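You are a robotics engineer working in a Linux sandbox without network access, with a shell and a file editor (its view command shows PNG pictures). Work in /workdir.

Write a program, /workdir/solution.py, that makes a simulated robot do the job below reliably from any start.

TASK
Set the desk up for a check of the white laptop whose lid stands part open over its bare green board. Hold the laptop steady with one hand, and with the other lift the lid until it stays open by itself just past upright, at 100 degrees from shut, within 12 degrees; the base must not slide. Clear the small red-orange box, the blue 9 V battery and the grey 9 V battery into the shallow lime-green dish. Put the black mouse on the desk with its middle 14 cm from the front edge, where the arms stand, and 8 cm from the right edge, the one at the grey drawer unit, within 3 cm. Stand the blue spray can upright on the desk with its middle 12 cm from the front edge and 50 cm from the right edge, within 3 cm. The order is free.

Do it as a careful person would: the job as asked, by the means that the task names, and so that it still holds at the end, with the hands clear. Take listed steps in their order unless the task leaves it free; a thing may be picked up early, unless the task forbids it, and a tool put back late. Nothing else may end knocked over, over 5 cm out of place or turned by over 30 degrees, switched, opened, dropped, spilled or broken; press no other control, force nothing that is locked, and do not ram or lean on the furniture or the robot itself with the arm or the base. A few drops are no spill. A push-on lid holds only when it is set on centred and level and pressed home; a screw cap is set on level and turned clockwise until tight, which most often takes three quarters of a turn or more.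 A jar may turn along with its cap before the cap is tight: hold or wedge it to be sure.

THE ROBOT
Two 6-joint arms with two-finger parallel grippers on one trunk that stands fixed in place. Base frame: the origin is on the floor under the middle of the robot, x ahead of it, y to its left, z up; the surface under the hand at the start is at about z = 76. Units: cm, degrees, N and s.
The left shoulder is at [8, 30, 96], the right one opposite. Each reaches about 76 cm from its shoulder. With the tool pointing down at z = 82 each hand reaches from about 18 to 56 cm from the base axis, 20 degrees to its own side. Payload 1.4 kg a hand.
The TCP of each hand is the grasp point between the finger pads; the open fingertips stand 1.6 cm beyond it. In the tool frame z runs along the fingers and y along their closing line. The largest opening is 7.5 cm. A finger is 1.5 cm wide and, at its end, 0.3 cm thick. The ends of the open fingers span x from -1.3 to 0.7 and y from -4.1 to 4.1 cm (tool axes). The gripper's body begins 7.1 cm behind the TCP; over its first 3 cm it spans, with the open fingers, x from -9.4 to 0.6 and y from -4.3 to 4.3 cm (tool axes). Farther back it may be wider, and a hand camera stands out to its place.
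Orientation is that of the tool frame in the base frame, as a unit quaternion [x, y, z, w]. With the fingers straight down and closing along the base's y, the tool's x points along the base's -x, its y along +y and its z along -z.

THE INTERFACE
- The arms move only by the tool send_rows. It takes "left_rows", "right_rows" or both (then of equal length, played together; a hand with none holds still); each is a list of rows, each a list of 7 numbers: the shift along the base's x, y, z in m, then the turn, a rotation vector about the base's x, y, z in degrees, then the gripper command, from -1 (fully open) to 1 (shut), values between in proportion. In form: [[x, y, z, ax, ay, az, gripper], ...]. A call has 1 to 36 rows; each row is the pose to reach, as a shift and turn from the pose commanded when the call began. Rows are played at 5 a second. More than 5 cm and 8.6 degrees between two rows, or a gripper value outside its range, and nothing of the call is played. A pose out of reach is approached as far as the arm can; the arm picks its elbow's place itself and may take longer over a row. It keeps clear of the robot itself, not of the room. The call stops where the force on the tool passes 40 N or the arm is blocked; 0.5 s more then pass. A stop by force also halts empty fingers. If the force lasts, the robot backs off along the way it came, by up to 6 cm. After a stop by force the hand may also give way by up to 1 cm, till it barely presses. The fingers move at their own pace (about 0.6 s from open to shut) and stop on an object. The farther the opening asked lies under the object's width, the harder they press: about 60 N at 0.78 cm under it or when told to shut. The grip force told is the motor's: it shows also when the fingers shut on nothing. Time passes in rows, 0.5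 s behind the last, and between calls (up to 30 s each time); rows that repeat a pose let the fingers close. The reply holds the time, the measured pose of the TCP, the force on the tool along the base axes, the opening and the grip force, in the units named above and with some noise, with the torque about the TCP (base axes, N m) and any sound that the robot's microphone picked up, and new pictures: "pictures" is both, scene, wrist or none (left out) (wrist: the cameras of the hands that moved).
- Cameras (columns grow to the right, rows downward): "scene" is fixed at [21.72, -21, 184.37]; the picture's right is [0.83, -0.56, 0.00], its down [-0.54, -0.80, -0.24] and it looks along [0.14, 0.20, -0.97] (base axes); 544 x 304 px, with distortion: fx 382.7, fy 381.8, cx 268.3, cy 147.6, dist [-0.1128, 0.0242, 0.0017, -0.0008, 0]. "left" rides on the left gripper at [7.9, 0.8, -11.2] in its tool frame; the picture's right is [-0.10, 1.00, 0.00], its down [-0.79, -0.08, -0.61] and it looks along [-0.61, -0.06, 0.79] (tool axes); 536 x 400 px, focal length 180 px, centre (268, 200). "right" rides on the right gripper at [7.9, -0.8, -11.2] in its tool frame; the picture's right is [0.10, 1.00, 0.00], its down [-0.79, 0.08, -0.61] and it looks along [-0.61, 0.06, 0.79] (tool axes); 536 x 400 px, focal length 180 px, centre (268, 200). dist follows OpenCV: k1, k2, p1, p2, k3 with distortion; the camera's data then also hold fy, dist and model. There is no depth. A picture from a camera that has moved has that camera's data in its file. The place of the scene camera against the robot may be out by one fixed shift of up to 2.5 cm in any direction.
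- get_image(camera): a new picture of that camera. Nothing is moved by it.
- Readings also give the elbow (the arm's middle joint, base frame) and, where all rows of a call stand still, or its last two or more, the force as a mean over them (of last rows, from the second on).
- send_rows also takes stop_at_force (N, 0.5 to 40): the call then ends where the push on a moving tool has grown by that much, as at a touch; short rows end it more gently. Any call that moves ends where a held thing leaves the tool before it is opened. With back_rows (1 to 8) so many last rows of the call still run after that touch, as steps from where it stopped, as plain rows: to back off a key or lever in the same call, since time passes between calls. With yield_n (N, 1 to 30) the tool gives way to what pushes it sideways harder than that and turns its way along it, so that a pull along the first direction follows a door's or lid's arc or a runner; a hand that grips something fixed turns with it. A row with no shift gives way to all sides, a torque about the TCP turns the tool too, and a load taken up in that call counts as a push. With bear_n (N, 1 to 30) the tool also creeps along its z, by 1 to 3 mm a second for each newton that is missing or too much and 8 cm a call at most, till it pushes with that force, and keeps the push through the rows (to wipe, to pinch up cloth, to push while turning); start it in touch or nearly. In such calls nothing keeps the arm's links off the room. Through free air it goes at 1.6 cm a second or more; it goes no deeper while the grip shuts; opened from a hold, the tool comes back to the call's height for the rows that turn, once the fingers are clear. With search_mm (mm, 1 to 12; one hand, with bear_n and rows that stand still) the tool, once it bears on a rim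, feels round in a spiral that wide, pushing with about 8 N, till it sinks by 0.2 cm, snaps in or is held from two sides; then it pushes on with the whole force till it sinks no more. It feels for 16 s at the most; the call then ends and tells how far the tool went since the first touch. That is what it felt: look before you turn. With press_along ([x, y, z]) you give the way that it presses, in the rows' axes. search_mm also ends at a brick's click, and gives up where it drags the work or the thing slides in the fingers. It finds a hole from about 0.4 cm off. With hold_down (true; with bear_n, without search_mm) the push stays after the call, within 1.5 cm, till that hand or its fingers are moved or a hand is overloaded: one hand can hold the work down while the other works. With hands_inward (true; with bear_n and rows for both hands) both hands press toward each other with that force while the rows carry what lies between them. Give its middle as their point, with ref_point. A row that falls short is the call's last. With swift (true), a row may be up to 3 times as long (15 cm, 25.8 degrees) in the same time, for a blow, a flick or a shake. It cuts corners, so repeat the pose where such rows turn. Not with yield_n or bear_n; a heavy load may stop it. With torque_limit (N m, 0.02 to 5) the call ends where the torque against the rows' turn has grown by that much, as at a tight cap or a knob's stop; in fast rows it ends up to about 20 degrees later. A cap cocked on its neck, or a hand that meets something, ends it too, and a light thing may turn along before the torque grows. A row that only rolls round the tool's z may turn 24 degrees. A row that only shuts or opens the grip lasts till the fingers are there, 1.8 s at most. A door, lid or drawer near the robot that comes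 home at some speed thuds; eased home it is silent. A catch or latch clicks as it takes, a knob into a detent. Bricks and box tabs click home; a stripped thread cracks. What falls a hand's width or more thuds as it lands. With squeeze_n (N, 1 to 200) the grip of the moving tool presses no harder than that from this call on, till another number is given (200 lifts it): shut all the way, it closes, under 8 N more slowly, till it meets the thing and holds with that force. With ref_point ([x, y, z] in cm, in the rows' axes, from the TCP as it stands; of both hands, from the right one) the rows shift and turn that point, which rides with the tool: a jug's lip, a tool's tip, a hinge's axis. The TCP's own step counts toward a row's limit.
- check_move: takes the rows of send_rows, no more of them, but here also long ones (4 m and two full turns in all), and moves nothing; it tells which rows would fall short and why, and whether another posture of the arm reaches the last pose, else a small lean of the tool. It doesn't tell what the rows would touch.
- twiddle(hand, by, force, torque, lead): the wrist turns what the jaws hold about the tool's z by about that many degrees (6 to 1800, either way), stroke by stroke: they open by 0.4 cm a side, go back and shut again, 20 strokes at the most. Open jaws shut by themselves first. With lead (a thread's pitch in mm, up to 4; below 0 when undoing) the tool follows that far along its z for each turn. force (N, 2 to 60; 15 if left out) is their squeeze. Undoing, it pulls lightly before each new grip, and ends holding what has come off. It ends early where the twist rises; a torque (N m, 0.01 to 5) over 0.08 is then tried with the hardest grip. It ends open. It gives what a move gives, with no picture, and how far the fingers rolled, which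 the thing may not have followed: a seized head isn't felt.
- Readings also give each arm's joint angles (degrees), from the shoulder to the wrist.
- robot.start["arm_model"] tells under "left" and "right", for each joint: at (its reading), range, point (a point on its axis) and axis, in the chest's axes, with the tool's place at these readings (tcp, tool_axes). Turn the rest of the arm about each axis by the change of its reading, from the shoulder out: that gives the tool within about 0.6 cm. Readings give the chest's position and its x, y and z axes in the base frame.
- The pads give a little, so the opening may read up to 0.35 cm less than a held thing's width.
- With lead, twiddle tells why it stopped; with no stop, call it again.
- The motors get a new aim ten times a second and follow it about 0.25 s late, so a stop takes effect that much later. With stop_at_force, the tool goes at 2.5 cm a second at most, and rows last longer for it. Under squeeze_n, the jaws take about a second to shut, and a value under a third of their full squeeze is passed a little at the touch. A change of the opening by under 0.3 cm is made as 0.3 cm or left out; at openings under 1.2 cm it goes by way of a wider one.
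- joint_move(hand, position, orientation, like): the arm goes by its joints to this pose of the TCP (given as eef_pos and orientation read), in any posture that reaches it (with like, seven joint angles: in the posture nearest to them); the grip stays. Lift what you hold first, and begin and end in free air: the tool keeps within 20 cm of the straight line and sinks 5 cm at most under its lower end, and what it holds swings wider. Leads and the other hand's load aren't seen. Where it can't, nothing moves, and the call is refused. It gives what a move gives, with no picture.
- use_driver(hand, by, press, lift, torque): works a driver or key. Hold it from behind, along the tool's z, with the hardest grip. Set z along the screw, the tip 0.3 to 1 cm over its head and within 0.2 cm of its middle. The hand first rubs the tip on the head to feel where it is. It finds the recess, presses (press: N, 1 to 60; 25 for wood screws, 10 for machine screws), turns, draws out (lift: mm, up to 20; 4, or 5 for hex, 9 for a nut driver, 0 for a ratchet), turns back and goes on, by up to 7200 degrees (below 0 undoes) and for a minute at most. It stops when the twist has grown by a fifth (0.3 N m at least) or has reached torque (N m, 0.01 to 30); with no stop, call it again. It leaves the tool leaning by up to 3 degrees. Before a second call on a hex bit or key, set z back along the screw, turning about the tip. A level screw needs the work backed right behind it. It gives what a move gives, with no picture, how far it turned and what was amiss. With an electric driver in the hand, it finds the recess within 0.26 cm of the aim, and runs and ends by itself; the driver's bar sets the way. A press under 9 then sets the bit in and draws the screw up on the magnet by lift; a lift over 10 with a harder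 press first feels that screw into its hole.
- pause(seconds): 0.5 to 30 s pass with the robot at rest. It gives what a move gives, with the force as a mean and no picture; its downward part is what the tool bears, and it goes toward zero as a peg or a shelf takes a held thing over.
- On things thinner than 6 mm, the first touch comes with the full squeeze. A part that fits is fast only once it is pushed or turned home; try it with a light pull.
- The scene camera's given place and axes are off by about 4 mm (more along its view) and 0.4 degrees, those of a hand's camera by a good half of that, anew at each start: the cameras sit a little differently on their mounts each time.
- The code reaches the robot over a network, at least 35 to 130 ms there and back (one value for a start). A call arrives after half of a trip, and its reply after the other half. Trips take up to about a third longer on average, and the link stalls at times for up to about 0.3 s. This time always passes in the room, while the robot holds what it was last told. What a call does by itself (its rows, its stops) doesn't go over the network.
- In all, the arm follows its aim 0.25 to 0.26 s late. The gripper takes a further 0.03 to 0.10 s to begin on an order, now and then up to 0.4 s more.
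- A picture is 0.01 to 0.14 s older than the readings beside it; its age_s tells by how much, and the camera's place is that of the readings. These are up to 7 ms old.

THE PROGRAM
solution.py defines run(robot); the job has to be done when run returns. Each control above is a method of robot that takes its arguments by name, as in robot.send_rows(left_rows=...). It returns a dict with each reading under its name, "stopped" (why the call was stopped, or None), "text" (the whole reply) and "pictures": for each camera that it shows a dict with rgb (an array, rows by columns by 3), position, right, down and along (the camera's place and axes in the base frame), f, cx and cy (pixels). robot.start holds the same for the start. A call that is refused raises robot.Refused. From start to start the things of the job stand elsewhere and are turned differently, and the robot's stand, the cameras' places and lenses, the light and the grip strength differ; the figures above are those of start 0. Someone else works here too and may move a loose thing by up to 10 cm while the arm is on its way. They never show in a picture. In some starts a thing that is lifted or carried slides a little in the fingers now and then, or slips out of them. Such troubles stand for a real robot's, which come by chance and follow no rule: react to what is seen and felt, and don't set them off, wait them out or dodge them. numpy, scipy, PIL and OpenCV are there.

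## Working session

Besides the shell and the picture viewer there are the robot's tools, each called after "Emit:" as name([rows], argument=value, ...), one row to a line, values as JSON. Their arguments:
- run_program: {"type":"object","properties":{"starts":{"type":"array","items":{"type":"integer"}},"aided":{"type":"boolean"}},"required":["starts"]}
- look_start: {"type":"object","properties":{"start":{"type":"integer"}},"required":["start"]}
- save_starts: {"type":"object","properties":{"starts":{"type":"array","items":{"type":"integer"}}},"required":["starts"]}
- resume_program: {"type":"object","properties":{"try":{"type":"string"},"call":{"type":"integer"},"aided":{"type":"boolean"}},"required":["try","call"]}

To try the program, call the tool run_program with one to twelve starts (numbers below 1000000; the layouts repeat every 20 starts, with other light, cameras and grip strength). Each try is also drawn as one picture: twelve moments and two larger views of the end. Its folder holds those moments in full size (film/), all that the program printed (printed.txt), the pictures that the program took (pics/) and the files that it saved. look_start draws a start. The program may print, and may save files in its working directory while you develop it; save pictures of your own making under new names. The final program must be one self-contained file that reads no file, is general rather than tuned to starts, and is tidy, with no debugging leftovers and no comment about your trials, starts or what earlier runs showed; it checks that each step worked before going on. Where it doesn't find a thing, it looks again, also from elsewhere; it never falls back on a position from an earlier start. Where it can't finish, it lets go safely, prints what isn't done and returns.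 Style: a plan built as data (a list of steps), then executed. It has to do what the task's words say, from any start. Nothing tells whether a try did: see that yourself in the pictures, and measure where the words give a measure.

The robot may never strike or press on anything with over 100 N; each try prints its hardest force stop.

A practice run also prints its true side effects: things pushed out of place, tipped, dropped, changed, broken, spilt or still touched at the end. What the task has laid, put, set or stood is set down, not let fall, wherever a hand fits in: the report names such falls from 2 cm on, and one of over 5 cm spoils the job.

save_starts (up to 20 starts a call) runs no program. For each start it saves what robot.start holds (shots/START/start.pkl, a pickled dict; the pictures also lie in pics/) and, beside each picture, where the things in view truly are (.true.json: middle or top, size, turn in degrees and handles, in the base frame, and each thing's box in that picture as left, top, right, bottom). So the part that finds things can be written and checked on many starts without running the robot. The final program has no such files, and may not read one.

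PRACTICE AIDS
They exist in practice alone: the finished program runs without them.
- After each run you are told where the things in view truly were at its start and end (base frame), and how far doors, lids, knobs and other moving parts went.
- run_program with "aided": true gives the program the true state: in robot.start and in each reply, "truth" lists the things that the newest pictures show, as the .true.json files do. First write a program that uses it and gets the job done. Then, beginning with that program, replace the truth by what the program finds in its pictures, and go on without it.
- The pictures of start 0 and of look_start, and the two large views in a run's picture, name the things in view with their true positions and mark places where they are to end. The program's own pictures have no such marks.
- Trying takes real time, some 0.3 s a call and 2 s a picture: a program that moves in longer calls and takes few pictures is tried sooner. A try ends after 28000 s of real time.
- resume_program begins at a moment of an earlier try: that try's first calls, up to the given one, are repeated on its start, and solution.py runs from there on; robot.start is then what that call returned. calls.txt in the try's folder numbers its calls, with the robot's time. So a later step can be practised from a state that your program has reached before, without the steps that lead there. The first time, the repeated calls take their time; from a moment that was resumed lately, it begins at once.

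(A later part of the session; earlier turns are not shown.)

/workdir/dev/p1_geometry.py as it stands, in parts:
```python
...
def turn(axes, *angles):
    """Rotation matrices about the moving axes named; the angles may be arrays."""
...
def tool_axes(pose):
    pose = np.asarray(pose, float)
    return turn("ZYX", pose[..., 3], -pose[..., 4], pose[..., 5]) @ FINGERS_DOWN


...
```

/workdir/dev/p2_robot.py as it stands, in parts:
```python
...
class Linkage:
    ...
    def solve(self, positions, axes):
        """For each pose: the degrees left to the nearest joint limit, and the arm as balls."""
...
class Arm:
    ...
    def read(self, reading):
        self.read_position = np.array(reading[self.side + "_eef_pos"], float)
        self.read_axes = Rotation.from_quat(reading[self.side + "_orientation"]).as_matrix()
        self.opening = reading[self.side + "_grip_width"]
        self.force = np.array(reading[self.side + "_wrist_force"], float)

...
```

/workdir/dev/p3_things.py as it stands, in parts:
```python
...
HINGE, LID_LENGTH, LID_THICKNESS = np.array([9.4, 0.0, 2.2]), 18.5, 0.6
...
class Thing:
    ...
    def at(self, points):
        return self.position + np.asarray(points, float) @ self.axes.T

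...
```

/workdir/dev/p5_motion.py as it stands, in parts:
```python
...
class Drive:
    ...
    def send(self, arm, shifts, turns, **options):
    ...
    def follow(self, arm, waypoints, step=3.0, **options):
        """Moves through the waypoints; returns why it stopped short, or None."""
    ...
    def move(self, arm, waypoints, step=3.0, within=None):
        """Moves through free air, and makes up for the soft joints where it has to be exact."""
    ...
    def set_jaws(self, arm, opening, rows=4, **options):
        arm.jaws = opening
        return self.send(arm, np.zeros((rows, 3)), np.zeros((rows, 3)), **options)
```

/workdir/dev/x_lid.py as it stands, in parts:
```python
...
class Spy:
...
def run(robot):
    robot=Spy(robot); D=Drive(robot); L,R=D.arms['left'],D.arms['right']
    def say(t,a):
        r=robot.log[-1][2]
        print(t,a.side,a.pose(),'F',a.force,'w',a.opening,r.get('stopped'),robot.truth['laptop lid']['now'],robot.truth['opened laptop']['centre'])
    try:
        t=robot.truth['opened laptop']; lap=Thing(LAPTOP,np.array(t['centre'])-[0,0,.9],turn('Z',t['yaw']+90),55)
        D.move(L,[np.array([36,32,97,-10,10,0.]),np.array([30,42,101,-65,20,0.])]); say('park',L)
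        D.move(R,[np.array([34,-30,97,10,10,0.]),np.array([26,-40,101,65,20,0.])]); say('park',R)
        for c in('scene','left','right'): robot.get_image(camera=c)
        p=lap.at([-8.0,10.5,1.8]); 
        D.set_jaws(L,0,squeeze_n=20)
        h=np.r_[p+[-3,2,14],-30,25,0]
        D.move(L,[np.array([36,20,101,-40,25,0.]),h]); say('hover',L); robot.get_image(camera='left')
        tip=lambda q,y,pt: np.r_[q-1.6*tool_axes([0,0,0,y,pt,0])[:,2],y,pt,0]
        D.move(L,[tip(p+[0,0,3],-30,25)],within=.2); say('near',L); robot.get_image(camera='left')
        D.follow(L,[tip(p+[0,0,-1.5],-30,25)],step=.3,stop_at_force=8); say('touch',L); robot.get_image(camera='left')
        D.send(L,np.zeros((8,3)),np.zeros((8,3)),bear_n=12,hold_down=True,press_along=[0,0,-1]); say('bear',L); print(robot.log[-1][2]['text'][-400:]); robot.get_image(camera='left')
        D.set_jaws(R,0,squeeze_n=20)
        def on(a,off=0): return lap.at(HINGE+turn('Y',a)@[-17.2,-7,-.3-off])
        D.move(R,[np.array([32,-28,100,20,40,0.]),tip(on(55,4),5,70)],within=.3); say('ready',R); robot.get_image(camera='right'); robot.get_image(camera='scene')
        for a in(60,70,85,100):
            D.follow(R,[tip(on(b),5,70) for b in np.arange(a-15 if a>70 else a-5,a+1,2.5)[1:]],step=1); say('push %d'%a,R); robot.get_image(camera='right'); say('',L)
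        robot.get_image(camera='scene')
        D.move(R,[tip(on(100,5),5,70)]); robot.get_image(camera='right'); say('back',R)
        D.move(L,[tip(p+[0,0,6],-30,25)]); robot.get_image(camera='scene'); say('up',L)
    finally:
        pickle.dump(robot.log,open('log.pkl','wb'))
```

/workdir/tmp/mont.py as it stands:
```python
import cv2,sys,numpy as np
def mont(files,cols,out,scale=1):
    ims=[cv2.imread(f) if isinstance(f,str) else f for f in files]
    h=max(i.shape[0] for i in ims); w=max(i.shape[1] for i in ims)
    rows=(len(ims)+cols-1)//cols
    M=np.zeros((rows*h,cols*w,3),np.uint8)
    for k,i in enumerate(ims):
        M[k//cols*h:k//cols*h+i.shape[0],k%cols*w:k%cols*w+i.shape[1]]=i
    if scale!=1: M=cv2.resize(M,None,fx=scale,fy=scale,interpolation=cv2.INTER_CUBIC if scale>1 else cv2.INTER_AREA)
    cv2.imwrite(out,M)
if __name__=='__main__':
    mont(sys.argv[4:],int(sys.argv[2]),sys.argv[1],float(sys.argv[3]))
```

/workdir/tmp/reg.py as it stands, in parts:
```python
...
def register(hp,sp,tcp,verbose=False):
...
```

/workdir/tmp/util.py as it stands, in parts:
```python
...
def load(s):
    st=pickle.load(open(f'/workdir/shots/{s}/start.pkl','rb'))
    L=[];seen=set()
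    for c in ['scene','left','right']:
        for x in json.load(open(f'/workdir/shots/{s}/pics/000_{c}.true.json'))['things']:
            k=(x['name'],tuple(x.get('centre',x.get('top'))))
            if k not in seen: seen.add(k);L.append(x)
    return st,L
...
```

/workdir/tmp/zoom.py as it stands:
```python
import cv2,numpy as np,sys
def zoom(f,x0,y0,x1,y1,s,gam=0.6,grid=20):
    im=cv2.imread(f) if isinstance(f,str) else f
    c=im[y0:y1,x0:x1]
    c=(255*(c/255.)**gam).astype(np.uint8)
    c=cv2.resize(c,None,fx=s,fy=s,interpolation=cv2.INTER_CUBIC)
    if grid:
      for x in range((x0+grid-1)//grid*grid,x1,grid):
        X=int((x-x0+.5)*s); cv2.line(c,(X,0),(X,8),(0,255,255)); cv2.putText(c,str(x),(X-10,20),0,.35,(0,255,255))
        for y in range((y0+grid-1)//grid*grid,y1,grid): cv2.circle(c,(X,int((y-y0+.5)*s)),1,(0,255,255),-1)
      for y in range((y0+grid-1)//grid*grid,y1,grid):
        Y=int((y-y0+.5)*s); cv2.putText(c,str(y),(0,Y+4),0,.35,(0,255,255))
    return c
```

View /workdir/tmp/a.png

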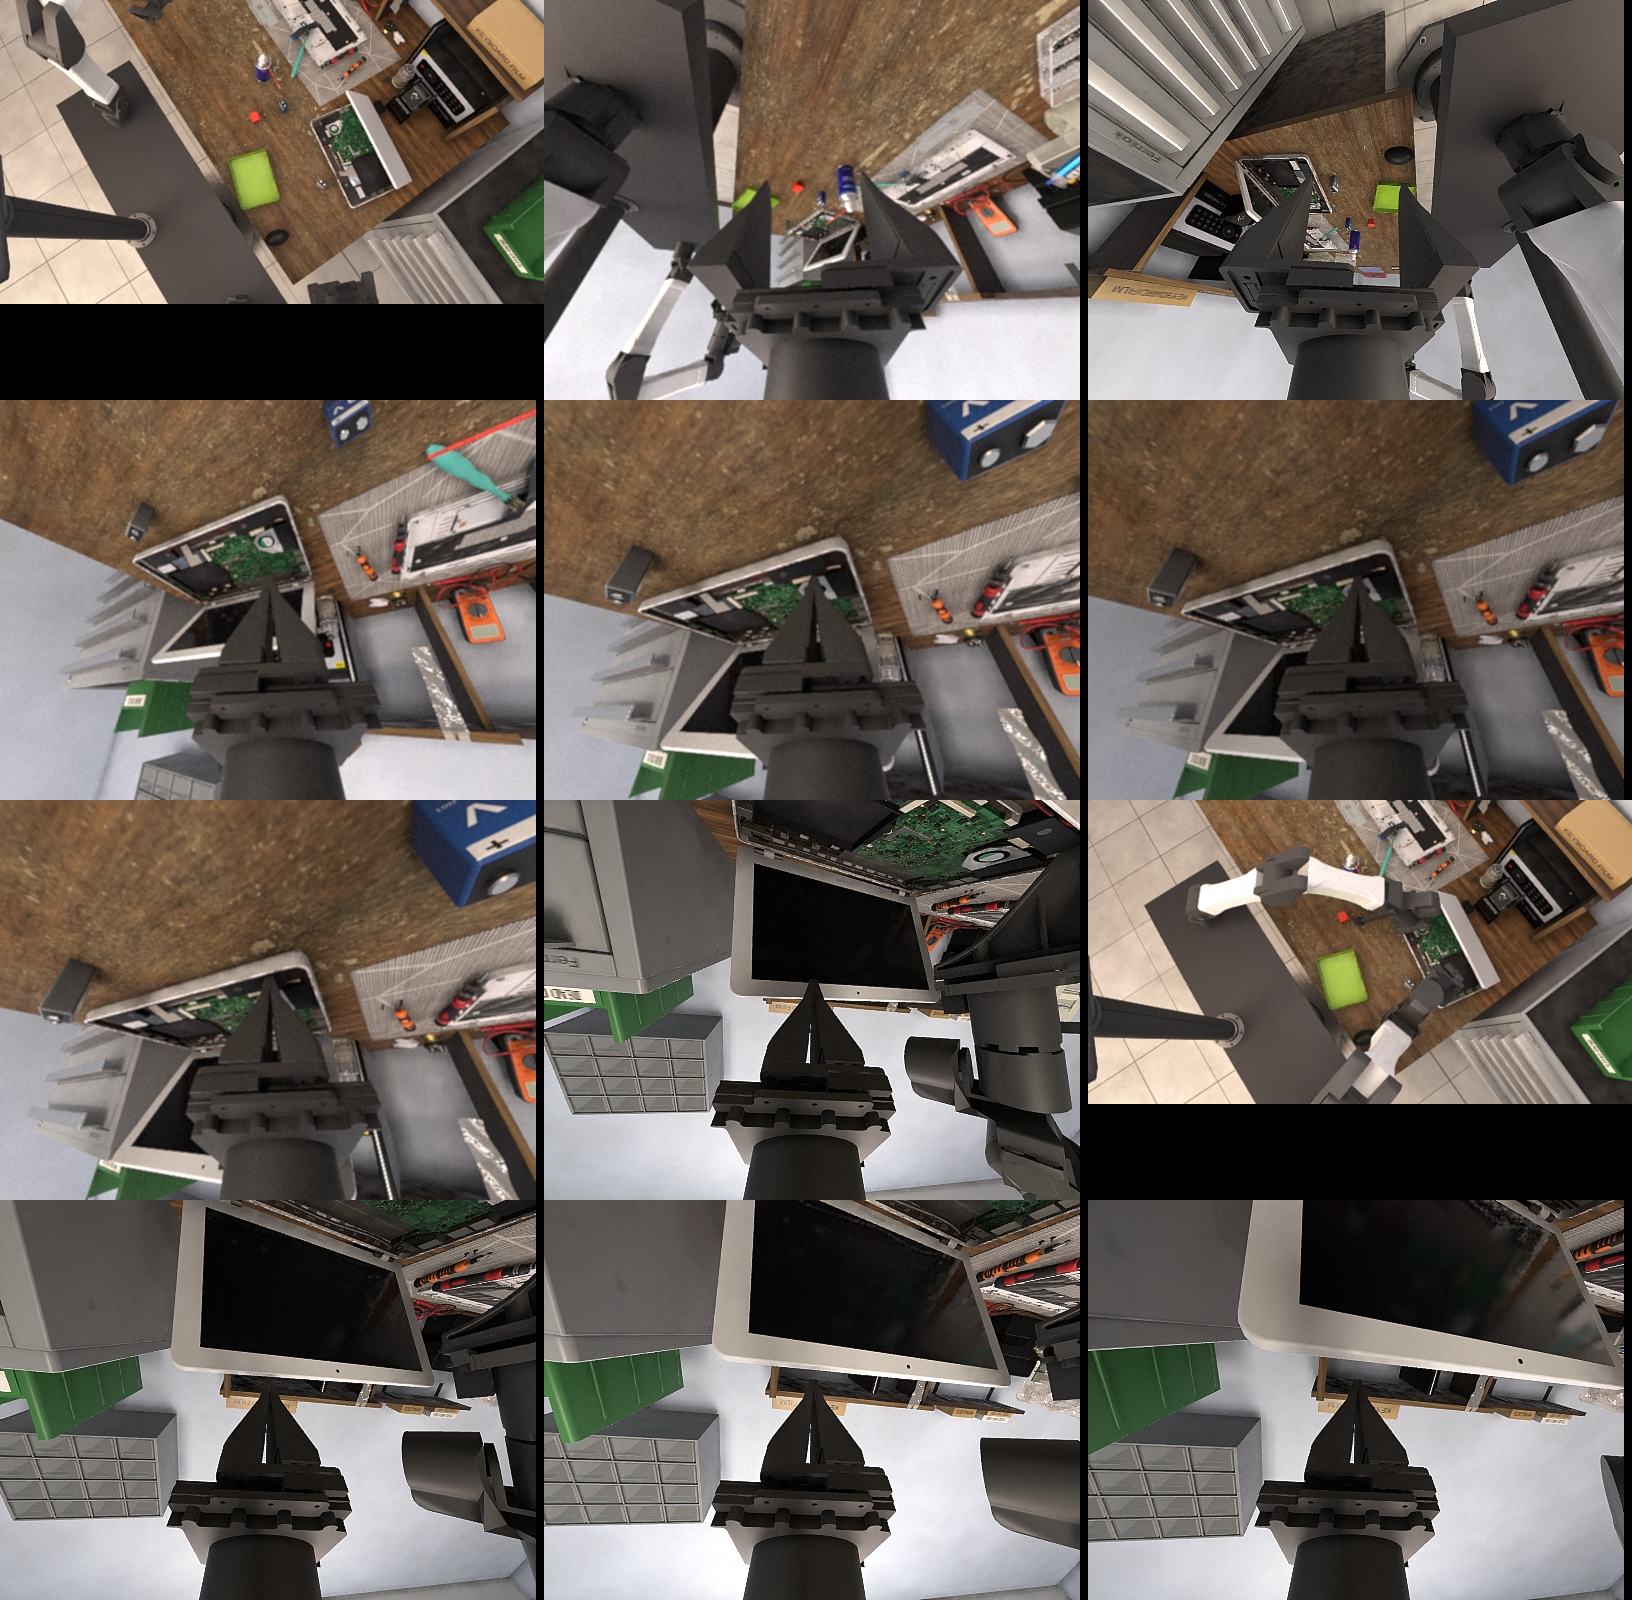

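```bash
cd /workdir; python3 - <<'E'
import pickle,numpy as np
L=pickle.load(open('/workdir/runs/003_start0/log.pkl','rb'))
for i,(n,kw,r) in enumerate(L):
    t={x['name']:x for x in r.get('truth',[])}
    if i>=8: print(i,n,kw.get('camera',''),[k for k in kw if 'rows' in k],r.get('clock'),r.get('left_eef_pos'),r.get('left_wrist_force'),r.get('right_eef_pos'),t.get('opened laptop',{}).get('centre'),t.get('laptop lid',{}).get('now'))
E
cat > tmp/m3.py <<'E'
import sys; sys.path.insert(0,'/workdir/tmp')
from reg import *
from zoom import zoom
from mont import mont
L=pickle.load(open('/workdir/runs/003_start0/log.pkl','rb'))
sp=dict([r for n,kw,r in L if kw.get('camera')=='scene'][0]['pictures']['scene']); sp['position']=sp['position']-np.array([.95,.1,0])
ims=[]
for i,(n,kw,r) in enumerate(L):
    if 'clock' in r: last=r
    c=kw.get('camera')
    if c in('left','right'):
        p=r['pictures'][c];t=np.array(last[c+'_eef_pos']); v,a,b=register(p,sp,t); print(i,c,t,v,a,b)
        if len(ims)<1 and c=='left' and i>8: ims.append(zoom(np.ascontiguousarray(p['rgb'][...,::-1]),190,80,340,200,5,gam=.7))
        if c=='right' and i>10 and len(ims)<2: ims.append(zoom(np.ascontiguousarray(p['rgb'][...,::-1]),230,0,480,200,3,gam=.7))
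mont(ims,2,'/workdir/tmp/a.png')
E
python3 tmp/m3.py
```

```text
8 get_image left [] None None None None [56.7, -14.3, 76.9] 55.0
9 send_rows  ['left_rows'] 19.5 [49.92, -2.17, 82.05] [-4.9, 4.5, 0.0] [25.92, -40.03, 100.92] [56.7, -14.3, 76.9] 55.0
10 send_rows  ['left_rows'] 20.5 [50.28, -2.36, 82.19] [0.1, 1.3, 0.6] [25.92, -40.03, 100.92] [56.7, -14.3, 76.9] 55.0
11 send_rows  ['left_rows'] 21.5 [50.0, -2.17, 81.71] [3.4, -3.5, -0.4] [25.93, -40.03, 100.92] [56.7, -14.3, 76.9] 55.0
12 send_rows  ['left_rows'] 22.6 [50.02, -2.26, 81.81] [5.0, -4.9, -1.7] [25.95, -40.05, 100.95] [56.7, -14.3, 76.9] 55.0
13 get_image left [] None None None None [56.7, -14.3, 76.9] 55.0
14 send_rows  ['left_rows'] 24.1 [50.0, -2.26, 81.49] [-0.8, -0.6, -0.2] [25.96, -40.04, 100.95] [56.7, -14.3, 76.9] 55.0
15 get_image left [] None None None None [56.7, -14.3, 76.9] 55.0
16 send_rows  ['left_rows'] 26.4 [50.4, -2.45, 79.53] [-7.3, 3.8, 5.6] [25.96, -40.04, 100.95] [56.7, -14.3, 76.9] 55.0
17 get_image left [] None None None None [56.7, -14.3, 76.9] 55.0
18 send_rows  ['right_rows'] 32.4 [50.35, -2.54, 79.46] [-2.3, 2.2, 10.2] [25.97, -40.02, 100.95] [56.7, -14.3, 76.9] 54.9
19 send_rows  ['right_rows'] 36.8 [50.35, -2.54, 79.46] [-2.9, 1.8, 9.6] [49.42, -20.93, 90.02] [56.7, -14.3, 76.9] 54.8
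20 send_rows  ['right_rows'] 37.9 [50.35, -2.54, 79.46] [-3.6, 2.8, 9.7] [50.21, -20.6, 90.52] [56.7, -14.3, 76.9] 54.7
21 get_image right [] None None None None [56.7, -14.3, 76.9] 54.7
22 get_image scene [] None None None None [56.7, -14.3, 76.9] 54.7
23 send_rows  ['right_rows'] 40.1 [50.87, -2.95, 79.5] [-3.0, 1.5, 8.4] [54.76, -21.09, 93.9] [57.4, -14.5, 76.9] 54.9
24 get_image right [] None None None None [57.4, -14.5, 76.9] 54.9
25 send_rows  ['right_rows'] 41.7 [50.87, -2.95, 79.49] [-3.4, 2.2, 8.7] [57.21, -21.8, 94.89] [57.4, -14.5, 76.9] 54.9
26 get_image right [] None None None None [57.4, -14.5, 76.9] 54.9
27 send_rows  ['right_rows'] 43.9 [50.87, -2.96, 79.49] [-2.8, 2.8, 9.1] [61.44, -22.78, 95.99] [57.4, -14.5, 76.9] 54.8
28 get_image right [] None None None None [57.4, -14.5, 76.9] 54.8
29 send_rows  ['right_rows'] 46.0 [50.87, -2.96, 79.49] [-3.2, 0.9, 9.1] [66.01, -23.37, 95.82] [57.4, -14.5, 76.9] 54.8
30 get_image right [] None None None None [57.4, -14.5, 76.9] 54.8
31 get_image scene [] None None None None [57.4, -14.5, 76.9] 54.8
32 send_rows  ['right_rows'] 47.5 [50.87, -2.96, 79.49] [-3.1, 2.4, 9.3] [61.16, -22.72, 95.57] [57.4, -14.5, 76.9] 54.8
33 get_image right [] None None None None [57.4, -14.5, 76.9] 54.8
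34 send_rows  ['left_rows'] 48.9 [48.88, -1.27, 80.66] [-1.5, 0.4, -2.7] [61.15, -22.71, 95.55] [57.2, -14.4, 76.9] 54.6
35 send_rows  ['left_rows'] 50.1 [50.28, -2.5, 85.62] [3.0, -1.3, -0.7] [61.15, -22.71, 95.55] [57.2, -14.4, 76.9] 54.6
36 get_image scene [] None None None None [57.2, -14.4, 76.9] 54.6
4 left [ 29.82  41.92 100.89] [-0.27  0.    0.15 -1.79  0.82  2.14] 78 78
5 right [ 25.88 -40.   100.87] [ 0.15 -1.55  0.25 -0.35 -2.1   3.24] 15 15
8 left [47.73 -0.39 92.14] [-0.1   0.21 -0.4  -0.19  1.67  1.87] 50 50
13 left [50.02 -2.26 81.81] [-0.11  0.03 -0.57  0.7   2.1   1.86] 23 23
15 left [50.   -2.26 81.49] [-0.06  0.03 -0.54  0.84  2.34  1.84] 23 23
17 left [50.4  -2.45 79.53] [-0.08  0.03 -0.45  0.59  2.03  1.73] 20 20
21 right [ 50.21 -20.6   90.52] [0. 0. 0. 0. 0. 0.] 0 0
24 right [ 54.76 -21.09  93.9 ] [0. 0. 0. 0. 0. 0.] 0 0
26 right [ 57.21 -21.8   94.89] [0. 0. 0. 0. 0. 0.] 0 0
28 right [ 61.44 -22.78  95.99] [0. 0. 0. 0. 0. 0.] 0 0
30 right [ 66.01 -23.37  95.82] [0. 0. 0. 0. 0. 0.] 0 0
33 right [ 61.16 -22.72  95.57] [0. 0. 0. 0. 0. 0.] 0 0
```

View /workdir/tmp/a.png

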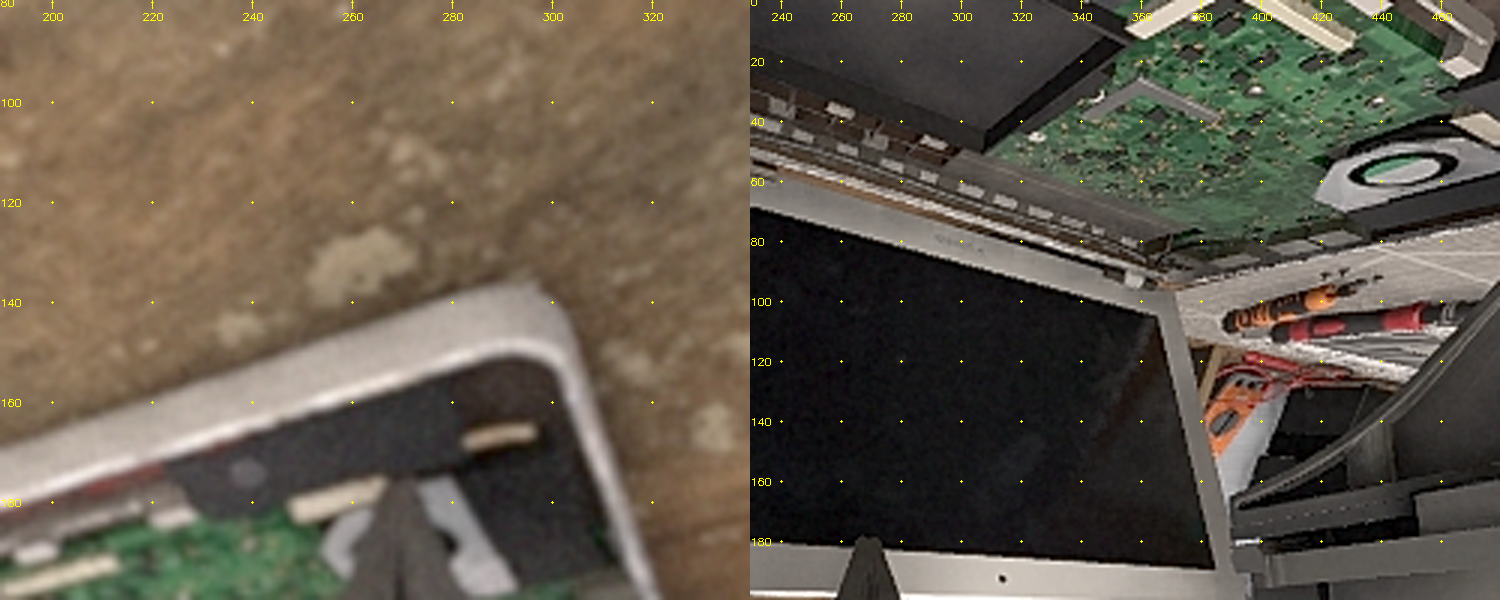

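```bash
cd /workdir; python3 - <<'E'
s=open('dev/x_lid.py').read()
a=s.index("        D.move(L,[np.array([36,32,97"); b=s.index("    finally:")
s=s[:a]+'''        L.wrist_error=np.array([1.7,0,2.]); L.shift_error=np.array([0,0,-.4]); R.wrist_error=np.array([-3,0,3.]); R.shift_error=np.array([-.5,-.3,0])
        D.move(L,[np.array([36,32,97,-10,10,0.]),np.array([34,27,101,-50,8,0.])]); say('park',L)
        D.move(R,[np.array([34,-30,97,10,10,0.]),np.array([31,-26,101,45,8,0.])]); say('park',R)
        for c in('scene','left','right'): robot.get_image(camera=c)
        p=lap.at([-7.6,10.5,1.5]); 
        D.set_jaws(L,0,squeeze_n=20)
        h=np.r_[p+[-3,2,14],-50,25,0]
        D.move(L,[np.array([36,20,101,-40,25,0.]),h]); say('hover',L); robot.get_image(camera='left')
        tip=lambda q,y,pt,t=(0,0,1.6): np.r_[q-tool_axes([0,0,0,y,pt,0])@t,y,pt,0]
        D.move(L,[tip(p+[0,0,3],-50,25)],within=.4); say('near',L)
        D.follow(L,[tip(p+[0,0,1],-50,25)],step=.5); say('near1',L); robot.get_image(camera='left')
        for k in range(8):
            D.send(L,np.array([[0,0,-.25],[0,0,-.5],[0,0,-.5],[0,0,-.5]]),np.zeros((4,3))); say('down %.1f'%(k/2+.5),L); print(robot.log[-1][2].get('left_mean force'))
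        robot.get_image(camera='left'); say('',L)
        D.set_jaws(R,0,squeeze_n=20)
        T=(-.6,0,1.5)
        def on(a,off=0): return lap.at(HINGE+turn('Y',a)@[-16.3,-8,-.05-off])
        D.move(R,[np.array([34,-28,98,10,40,0.])]); robot.get_image(camera='right')
        D.move(R,[tip(on(55,2.5)+[-3,0,0],0,70,T),tip(on(55,2.5),0,70,T)],within=.4); say('ready',R); robot.get_image(camera='right')
        a0=50
        for a in(56,60,70,85,100):
            D.follow(R,[tip(on(b),0,70,T) for b in np.linspace(a0,a,5)[1:]],step=1); r=robot.log[-1][2]; robot.get_image(camera='right'); say('push %d'%a,R); print(tip(on(a),0,70,T)); say('',L); a0=a
        robot.get_image(camera='scene')
        D.move(R,[tip(on(100,5),0,70,T)]); robot.get_image(camera='right'); say('back',R)
        for k in range(3):
            D.send(L,np.array([[0,0,.5],[0,0,1],[0,0,1.5],[0,0,1.5]]),np.zeros((4,3))); say('up',L)
        robot.pause(seconds=20); robot.get_image(camera='scene'); say('up',L)
'''+s[b:]
open('dev/x_lid.py','w').write(s)
E
cat dev/p1_geometry.py dev/p2_robot.py dev/p3_things.py dev/p5_motion.py dev/x_lid.py > solution.py; python3 -c "import solution"
```

```text
(no output)
```

Emit:
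run_program(starts=[0], aided=true)

```text
start 0: the program ran to its end; ended at 80 s after 44 calls; force stops 0; side effects: laptop is still touched; picture: runs/004_start0/film.png
truly, at the start (base frame, cm): opened laptop middle [56.7, -14.3, 76.9], turned -100.0 degrees; laptop lid middle [61.1, -15.1, 85.7], turned to 55.0 degrees (shut 0.0, open 130.0); wireless mouse middle [23.6, -21.0, 77.5], turned -104.0 degrees; bare desk edge top [32.5, 36.0, 76.0], turned -90.0 degrees; small orange box middle [37.7, 11.1, 77.2], turned 172.0 degrees; green parts dish middle [27.3, -4.0, 76.9], turned 72.0 degrees; 9 V battery middle [46.3, 8.8, 78.4], turned -92.0 degrees; 9 V battery middle [42.0, -15.9, 78.4], turned -77.0 degrees; contact cleaner can middle [47.5, 21.3, 81.3], turned 63.0 degrees; spray button middle [47.4, 20.1, 87.7], slid to -0.0 (shut 0.0, open 0.2); touchpad bracket middle [59.8, 40.2, 76.2], turned -94.0 degrees; old toothbrush middle [61.0, 20.7, 77.3], turned 37.0 degrees; keyboard ribbon middle [66.8, 26.5, 77.2], its own corners [[61.8, 27.8, 76.5], [61.8, 25.4, 76.9], [71.8, 25.1, 77.0], [72.0, 27.5, 77.0]], 100% lying open; laptop fan middle [54.9, -4.8, 77.2], turned to 0.0 degrees (shut 0.0, open 360.0); woven work mat middle [72.3, 25.0, 76.1], turned -92.0 degrees; laptop top case middle [73.3, 27.9, 76.8], turned -93.0 degrees
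truly, at the end (base frame, cm): opened laptop middle [59.6, -14.6, 76.9], turned -91.0 degrees; laptop lid middle [64.5, -14.6, 86.0], turned to 58.3 degrees (shut 0.0, open 130.0); wireless mouse middle [23.6, -21.0, 77.5], turned -104.0 degrees; small orange box middle [37.7, 11.1, 77.2], turned 172.0 degrees; green parts dish middle [27.3, -4.0, 76.9], turned 72.0 degrees; 9 V battery middle [46.3, 8.8, 78.4], turned -92.0 degrees; 9 V battery middle [42.0, -15.9, 78.4], turned -77.0 degrees; contact cleaner can middle [47.5, 21.3, 81.3], turned 63.0 degrees; laptop fan middle [56.3, -5.5, 77.2], turned to 1.3 degrees (shut 0.0, open 360.0); card reader middle [70.7, -6.8, 76.7], turned -100.0 degrees; spray button middle [47.4, 20.1, 87.7], slid to -0.0 (shut 0.0, open 0.2); orange precision screwdriver middle [70.9, 7.4, 76.8], turned 99.0 degrees; old toothbrush middle [61.0, 20.7, 77.3], turned 37.0 degrees; tape roll middle [78.8, -11.1, 82.8], turned to -0.0 degrees (shut 0.0, open 360.0); red precision screwdriver middle [69.1, 12.9, 76.9], turned 86.0 degrees; tape dispenser middle [77.6, -11.1, 81.0], turned -90.0 degrees
truly, parts that move: laptop lid turns from 0 (shut) to 130 (open) degrees: 55 at the start, 54.5 to 59.7 on the way, 58.3 at the end; spray button slides from 0 (shut) to 2 (open) mm: -0 at the start, -0 to -0 on the way, -0 at the end; laptop fan turns from 0 (shut) to 360 (open) degrees: 0 at the start, 0 to 1.3 on the way, 1.3 at the end; tape roll turns from 0 (shut) to 360 (open) degrees: -0 at the start, -0 to -0 on the way, -0 at the end
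6.7, -14.3, 76.9]
[3.54, -2.66, 7.25]
down 3.0 left [ 50.95  -2.51  79.12 -50.06  25.47   0.14] F [ 3.3 -2.3  7.8] w 0.0 None 54.9 [56.7, -14.3, 76.9]
[3.83, -2.29, 8.57]
down 3.5 left [ 50.97  -2.44  79.12 -49.94  25.51   0.26] F [-1.1 -0.2  8.7] w 0.0 None 54.9 [56.7, -14.3, 76.9]
[-0.25, -0.05, 9.6]
down 4.0 left [ 50.95  -2.48  79.08 -49.94  25.51   0.26] F [-1.   0.3 11.4] w 0.0 None 54.8 [56.7, -14.3, 76.9]
[-0.84, 0.77, 11.44]
 left [ 50.95  -2.48  79.08 -49.94  25.51   0.26] F [-1.   0.3 11.4] w 0.0 None 54.8 [56.7, -14.3, 76.9]
ready right [ 51.61 -21.93  89.77   0.49  69.89  -0.5 ] F [-3.6 -1.3  0.2] w 0.0 None 54.5 [56.7, -14.3, 76.9]
push 56 right [ 53.49 -22.07  91.29  -0.47  69.23   0.16] F [-4.5 -0.9  0.6] w 0.0 None 54.6 [57.1, -14.5, 76.9]
[ 53.94 -22.22  91.63   0.    70.     0.  ]
 left [ 51.39  -2.76  79.08 -50.05  26.95   0.54] F [ 1.1 -1.4  9.8] w 0.0 None 54.6 [57.1, -14.5, 76.9]
push 60 right [ 54.49 -22.38  91.48   0.5   68.44  -0.15] F [-6.   0.2 -0.4] w 0.0 None 54.8 [57.8, -14.7, 76.9]
[ 54.88 -22.39  92.24   0.    70.     0.  ]
 left [ 51.86  -3.1   79.12 -50.24  28.42   0.85] F [-1.3  0.5  8.9] w 0.0 None 54.8 [57.8, -14.7, 76.9]
push 70 right [ 57.08 -22.74  92.75   0.04  68.6   -0.03] F [-6.9  0.4 -1.2] w 0.0 None 57.8 [59.4, -14.7, 76.9]
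[ 57.42 -22.83  93.45   0.    70.     0.  ]
 left [ 52.34  -3.55  79.12 -50.47  29.99   1.11] F [0.5 0.6 7.2] w 0.0 None 57.8 [59.4, -14.7, 76.9]
push 85 right [ 62.6  -23.42  96.57  -1.57  74.05   1.49] F [-5.4 -0.7 -0.3] w 0.0 None 59.7 [59.8, -14.7, 76.9]
[ 61.51 -23.56  94.38   0.    70.     0.  ]
 left [ 52.41  -3.63  79.13 -50.53  30.27   1.11] F [-0.4  0.3  7.6] w 0.0 None 59.7 [59.8, -14.7, 76.9]
push 100 right [ 65.74 -24.25  94.24   0.09  70.11  -0.57] F [-5.  -0.5  0.3] w 0.0 None 59.7 [59.8, -14.7, 76.9]
[ 65.69 -24.29  94.21   0.    70.     0.  ]
 left [ 52.41  -3.63  79.13 -50.53  30.27   1.11] F [-0.1 -0.3  7.1] w 0.0 None 59.7 [59.8, -14.7, 76.9]
back right [ 61.11 -23.54  94.24   1.59  68.73  -0.96] F [ 5.7  0.4 -0.4] w 0.0 None 58.8 [59.8, -14.7, 76.9]
up left [ 52.35  -3.56  79.21 -50.51  30.17   1.06] F [-3.4  2.4  2.5] w 0.0 None 58.8 [59.8, -14.7, 76.9]
up left [ 51.89  -3.3   79.28 -50.34  28.77   0.64] F [ 0.7 -1.2 -0.8] w 0.0 None 58.7 [59.8, -14.6, 76.9]
up left [ 51.26  -2.71  79.47 -50.04  26.53   0.08] F [ 1.2 -0.9 -2.3] w 0.0 None 58.7 [59.7, -14.6, 76.9]
up left [ 51.26  -2.71  79.47 -50.04  26.53   0.08] F [ 1.2 -0.9 -2.3] w 0.0 None 58.3 [59.6, -14.6, 76.9]
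```

```bash
cd /workdir; head -22 runs/004_start0/printed.txt | cut -c1-130; python3 - <<'E'
import sys,glob; sys.path.insert(0,'/workdir/tmp')
from mont import mont
f=sorted(glob.glob('/workdir/runs/004_start0/pics/*.png'))[3:]
print([x[-14:] for x in f])
mont([f[i] for i in(1,2,5,6,7,8,9,10,11)],3,'/workdir/tmp/a.png',.8)
E
```

```text
park left [ 33.98  27.03 100.59 -49.38   7.53  -0.36] F [-3.6  0.  -4.5] w 7.5 None 55.0 [56.7, -14.3, 76.9]
park right [ 31.02 -26.14 100.61  44.25   7.27   0.07] F [-0.7  0.6 -0.5] w 7.5 None 55.0 [56.7, -14.3, 76.9]
hover left [ 47.98  -0.39  92.2  -50.21  25.96   0.52] F [-4.8  3.7 -1.5] w 0.0 None 55.0 [56.7, -14.3, 76.9]
near left [ 50.54  -2.26  81.91 -50.03  24.5   -0.04] F [-4.8  3.6  0.2] w 0.0 None 55.0 [56.7, -14.3, 76.9]
near1 left [ 50.92  -2.35  80.54 -49.92  25.41   0.21] F [-0.2 -0.8  1.7] w 0.0 None 55.0 [56.7, -14.3, 76.9]
down 0.5 left [ 50.85  -2.38  79.94 -50.01  25.2    0.14] F [-1.3  0.3  1.2] w 0.0 None 55.0 [56.7, -14.3, 76.9]
[-1.79, 1.21, 1.78]
down 1.0 left [ 50.9   -2.39  79.51 -49.93  25.16   0.23] F [-0.3 -0.2  2. ] w 0.0 None 55.0 [56.7, -14.3, 76.9]
[-1.78, 0.8, 1.96]
down 1.5 left [ 50.95  -2.51  79.21 -50.09  25.42   0.25] F [ 2.  -1.8  4.2] w 0.0 None 55.0 [56.7, -14.3, 76.9]
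[2.76, -1.6, 3.61]
down 2.0 left [ 50.99  -2.46  79.18 -49.92  25.41   0.21] F [ 3.3 -3.3  5.1] w 0.0 None 55.0 [56.7, -14.3, 76.9]
[3.43, -2.72, 5.4]
down 2.5 left [ 50.99  -2.46  79.15 -49.94  25.51   0.26] F [ 3.8 -3.5  6.5] w 0.0 None 54.9 [56.7, -14.3, 76.9]
[3.54, -2.66, 7.25]
down 3.0 left [ 50.95  -2.51  79.12 -50.06  25.47   0.14] F [ 3.3 -2.3  7.8] w 0.0 None 54.9 [56.7, -14.3, 76.9]
[3.83, -2.29, 8.57]
down 3.5 left [ 50.97  -2.44  79.12 -49.94  25.51   0.26] F [-1.1 -0.2  8.7] w 0.0 None 54.9 [56.7, -14.3, 76.9]
[-0.25, -0.05, 9.6]
down 4.0 left [ 50.95  -2.48  79.08 -49.94  25.51   0.26] F [-1.   0.3 11.4] w 0.0 None 54.8 [56.7, -14.3, 76.9]
[-0.84, 0.77, 11.44]
 left [ 50.95  -2.48  79.08 -49.94  25.51   0.26] F [-1.   0.3 11.4] w 0.0 None 54.8 [56.7, -14.3, 76.9]
['/004_scene.png', 's/005_left.png', '/006_right.png', 's/010_left.png', 's/014_left.png', 's/025_left.png', '/029_right.png', '/033_right.png', '/035_right.png', '/037_right.png', '/040_right.png', '/042_right.png', '/045_right.png', '/046_scene.png', '/048_right.png', '/055_scene.png']
```

View /workdir/tmp/a.png

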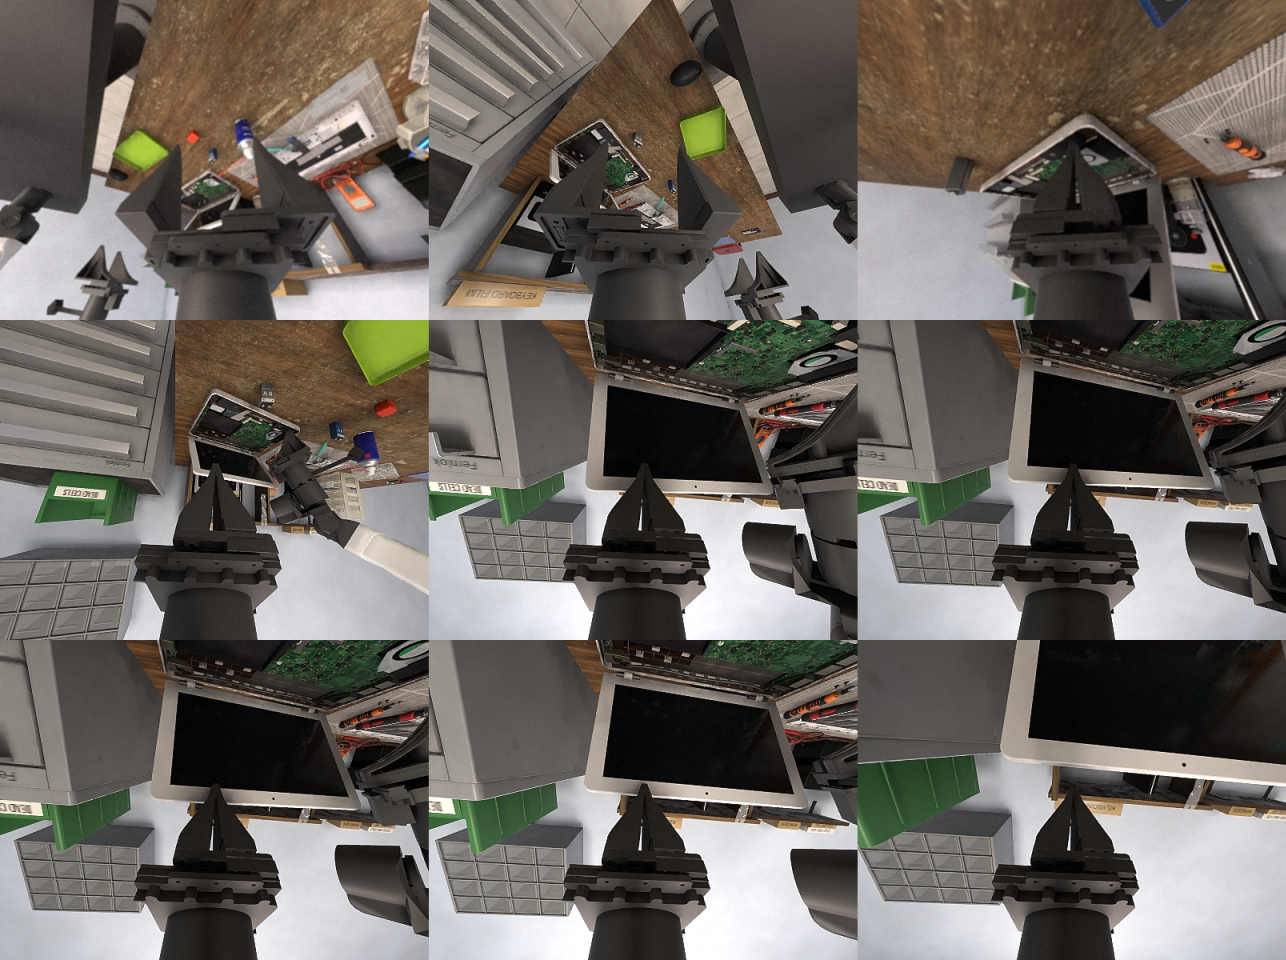

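```bash
cd /workdir; cat > tmp/stiff.py <<'E'
import pickle
exec(open('/workdir/dev/p1_geometry.py').read()+open('/workdir/dev/p2_robot.py').read())
np.set_printoptions(precision=2,suppress=True,linewidth=200)
def fk(m,q):
    R=np.eye(3);t=np.zeros(3);A=[];P=[]
    for i in(0,1,3,4,5,6):
        a=np.array(m['axis'][i]);a/=np.linalg.norm(a);p=np.array(m['point'][i])+[0,0,96]
        A.append(R@a);P.append(R@p+t)
        S=Rotation.from_rotvec(a*(q[i]-m['at'][i]),degrees=True).as_matrix()
        t=R@(p-S@p)+t;R=R@S
    x=R@(np.array(m['tcp'])+[0,0,96])+t
    J=np.array([np.r_[np.cross(a,(x-p)/100),a] for a,p in zip(A,P)]).T
    return x,R@np.array(m['tool_axes']).T,J
L=pickle.load(open('/workdir/runs/004_start0/log.pkl','rb'))
st=L[0][2]
for side in('left','right'):
    m=st['arm_model'][side]
    p=np.array(st[side+'_eef_pos']);R=Rotation.from_quat(st[side+'_orientation'])
    for n,kw,r in L[1:]:
        if side+'_rows' not in kw: continue
        row=np.array(kw[side+'_rows'][-1]); p=p+row[:3]*100; R=Rotation.from_rotvec(row[3:6],degrees=True)*R
        x,Rm,J=fk(m,r[side+'_joint angles'])
        e=np.r_[(p-r[side+'_eef_pos'])/100,(R*Rotation.from_quat(r[side+'_orientation']).inv()).as_rotvec()]
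        dq=np.linalg.solve(J,e); tau=-J.T@np.r_[r.get(side+'_mean force',r[side+'_wrist_force']),r[side+'_ft_torque']]
        print(side[0],e[:3]*100,'dq',np.degrees(dq),'tau',tau)
E
python3 tmp/stiff.py
```

```text
l [ 0.02 -0.03  0.41] dq [ 0.06 -0.41 -0.52  0.38 -0.09 -0.5 ] tau [-0.02 -0.92 -1.81 -0.79  0.09 -0.2 ]
l [-0.01 -0.01  0.36] dq [ 0.02 -0.36 -0.46  0.36 -0.03 -0.14] tau [ 0.05 -0.3  -0.17  0.14 -0.03  0.02]
l [ 0.05 -0.26 -0.34] dq [ 0.22  1.27 -1.54  0.88  0.07  0.11] tau [ 0.01 -0.9  -1.84 -1.47  0.03  0.01]
l [ 0.11 -0.12 -0.3 ] dq [ 0.01  0.81 -0.85  0.17 -0.08  0.  ] tau [ 0.04 -0.79 -1.73 -1.47 -0.   -0.07]
l [-0.2   0.11 -0.89] dq [-0.03  0.62  0.74 -0.78 -0.24 -0.16] tau [-0.37  0.91  0.58  0.14  0.12 -0.08]
l [-0.13  0.14 -0.79] dq [-0.09  0.44  0.92 -1.   -0.21 -0.11] tau [-0.04  0.61 -0.09 -0.39  0.04 -0.03]
l [-0.18  0.15 -0.86] dq [-0.1   0.39  1.19 -1.23 -0.34 -0.19] tau [-0.2   0.67 -0.03 -0.38  0.07 -0.06]
l [-0.23  0.27 -1.06] dq [-0.15  0.53  1.33 -1.25 -0.26 -0.12] tau [ 0.15  2.42  2.06  0.96 -0.01  0.08]
l [-0.27  0.22 -1.53] dq [-0.08  0.88  1.76 -2.05 -0.27 -0.2 ] tau [-0.12  3.46  2.87  1.25  0.05  0.05]
l [-0.27  0.22 -2.  ] dq [-0.09  1.39  1.86 -2.55 -0.29 -0.21] tau [ 0.    4.52  3.52  1.45 -0.04  0.04]
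l [-0.23  0.27 -2.47] dq [-0.12  1.71  2.4  -3.48 -0.13 -0.11] tau [ 0.21  5.16  3.87  1.48 -0.06  0.09]
l [-0.25  0.2  -2.97] dq [-0.09  2.28  2.46 -4.04 -0.29 -0.21] tau [-0.09  4.93  2.76  0.45  0.05 -0.01]
l [-0.23  0.24 -3.43] dq [-0.13  2.64  2.86 -4.79 -0.31 -0.25] tau [0.05 5.74 3.02 0.34 0.03 0.01]
l [-1.63  1.32 -2.06] dq [-0.03  1.16  0.68  3.54  0.28 -0.23] tau [-0.01  0.76 -0.38 -0.66  0.07 -0.08]
l [-1.17  1.06 -0.63] dq [-0.09  0.07  0.    3.87  0.26 -0.24] tau [-0.32 -0.14  0.22  0.32  0.11 -0.01]
l [-0.54  0.47  0.68] dq [ 0.   -0.86 -0.46  2.95  0.21 -0.14] tau [ 0.05 -0.9  -0.17  0.28  0.01 -0.05]
r [-0.02  0.12  0.39] dq [ 0.08 -0.51 -0.44  0.34 -0.4  -0.51] tau [-0.14 -0.11 -0.26 -0.15  0.12 -0.08]
r [-0.08  0.05  0.11] dq [ 0.01 -0.52  0.24 -0.13 -0.25 -0.23] tau [-0.08 -0.08  0.28  0.36 -0.    0.07]
r [-0.05 -0.16 -0.06] dq [-0.21 -0.48  0.59 -0.48  0.18  0.02] tau [ 0.03  0.16  0.98  0.68 -0.    0.07]
r [ 0.    0.16 -0.33] dq [ 0.21  0.59 -0.06 -0.25  0.11  0.14] tau [-0.2  -0.06 -1.38 -0.56 -0.06  0.02]
r [ 0.08  0.26 -0.06] dq [ 0.32  0.3  -0.41  0.29  0.18  0.32] tau [ 0.34 -0.12 -1.1  -0.45 -0.21  0.01]
r [0.53 0.1  0.28] dq [-0.18  0.56 -0.96 -0.27 -0.5  -0.21] tau [ 0.13  0.23 -0.98 -0.35 -0.18 -0.03]
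r [0.92 0.1  1.04] dq [-0.09  0.3  -1.24 -1.29  0.02 -0.28] tau [-0.52 -0.33 -1.76 -0.77  0.07 -0.09]
r [1.26 0.   1.74] dq [-0.23  0.09 -1.45 -2.28 -0.01 -0.55] tau [-0.67 -0.79 -2.33 -1.14  0.1  -0.05]
r [ 0.17 -0.13 -0.45] dq [-0.23  0.73 -0.44  0.2  -0.32 -0.22] tau [ 0.09 -0.07 -1.33 -0.65 -0.13 -0.01]
r [ 0.12 -0.17 -0.48] dq [-0.43  0.67 -0.45  0.35 -0.99 -0.27] tau [ 0.03  0.2  -0.93 -0.5  -0.08 -0.01]
r [-0.15 -0.07  0.36] dq [-0.08 -0.76  0.83 -0.73 -0.08  0.24] tau [ 0.12 -0.18  1.22  0.65  0.06  0.03]
```

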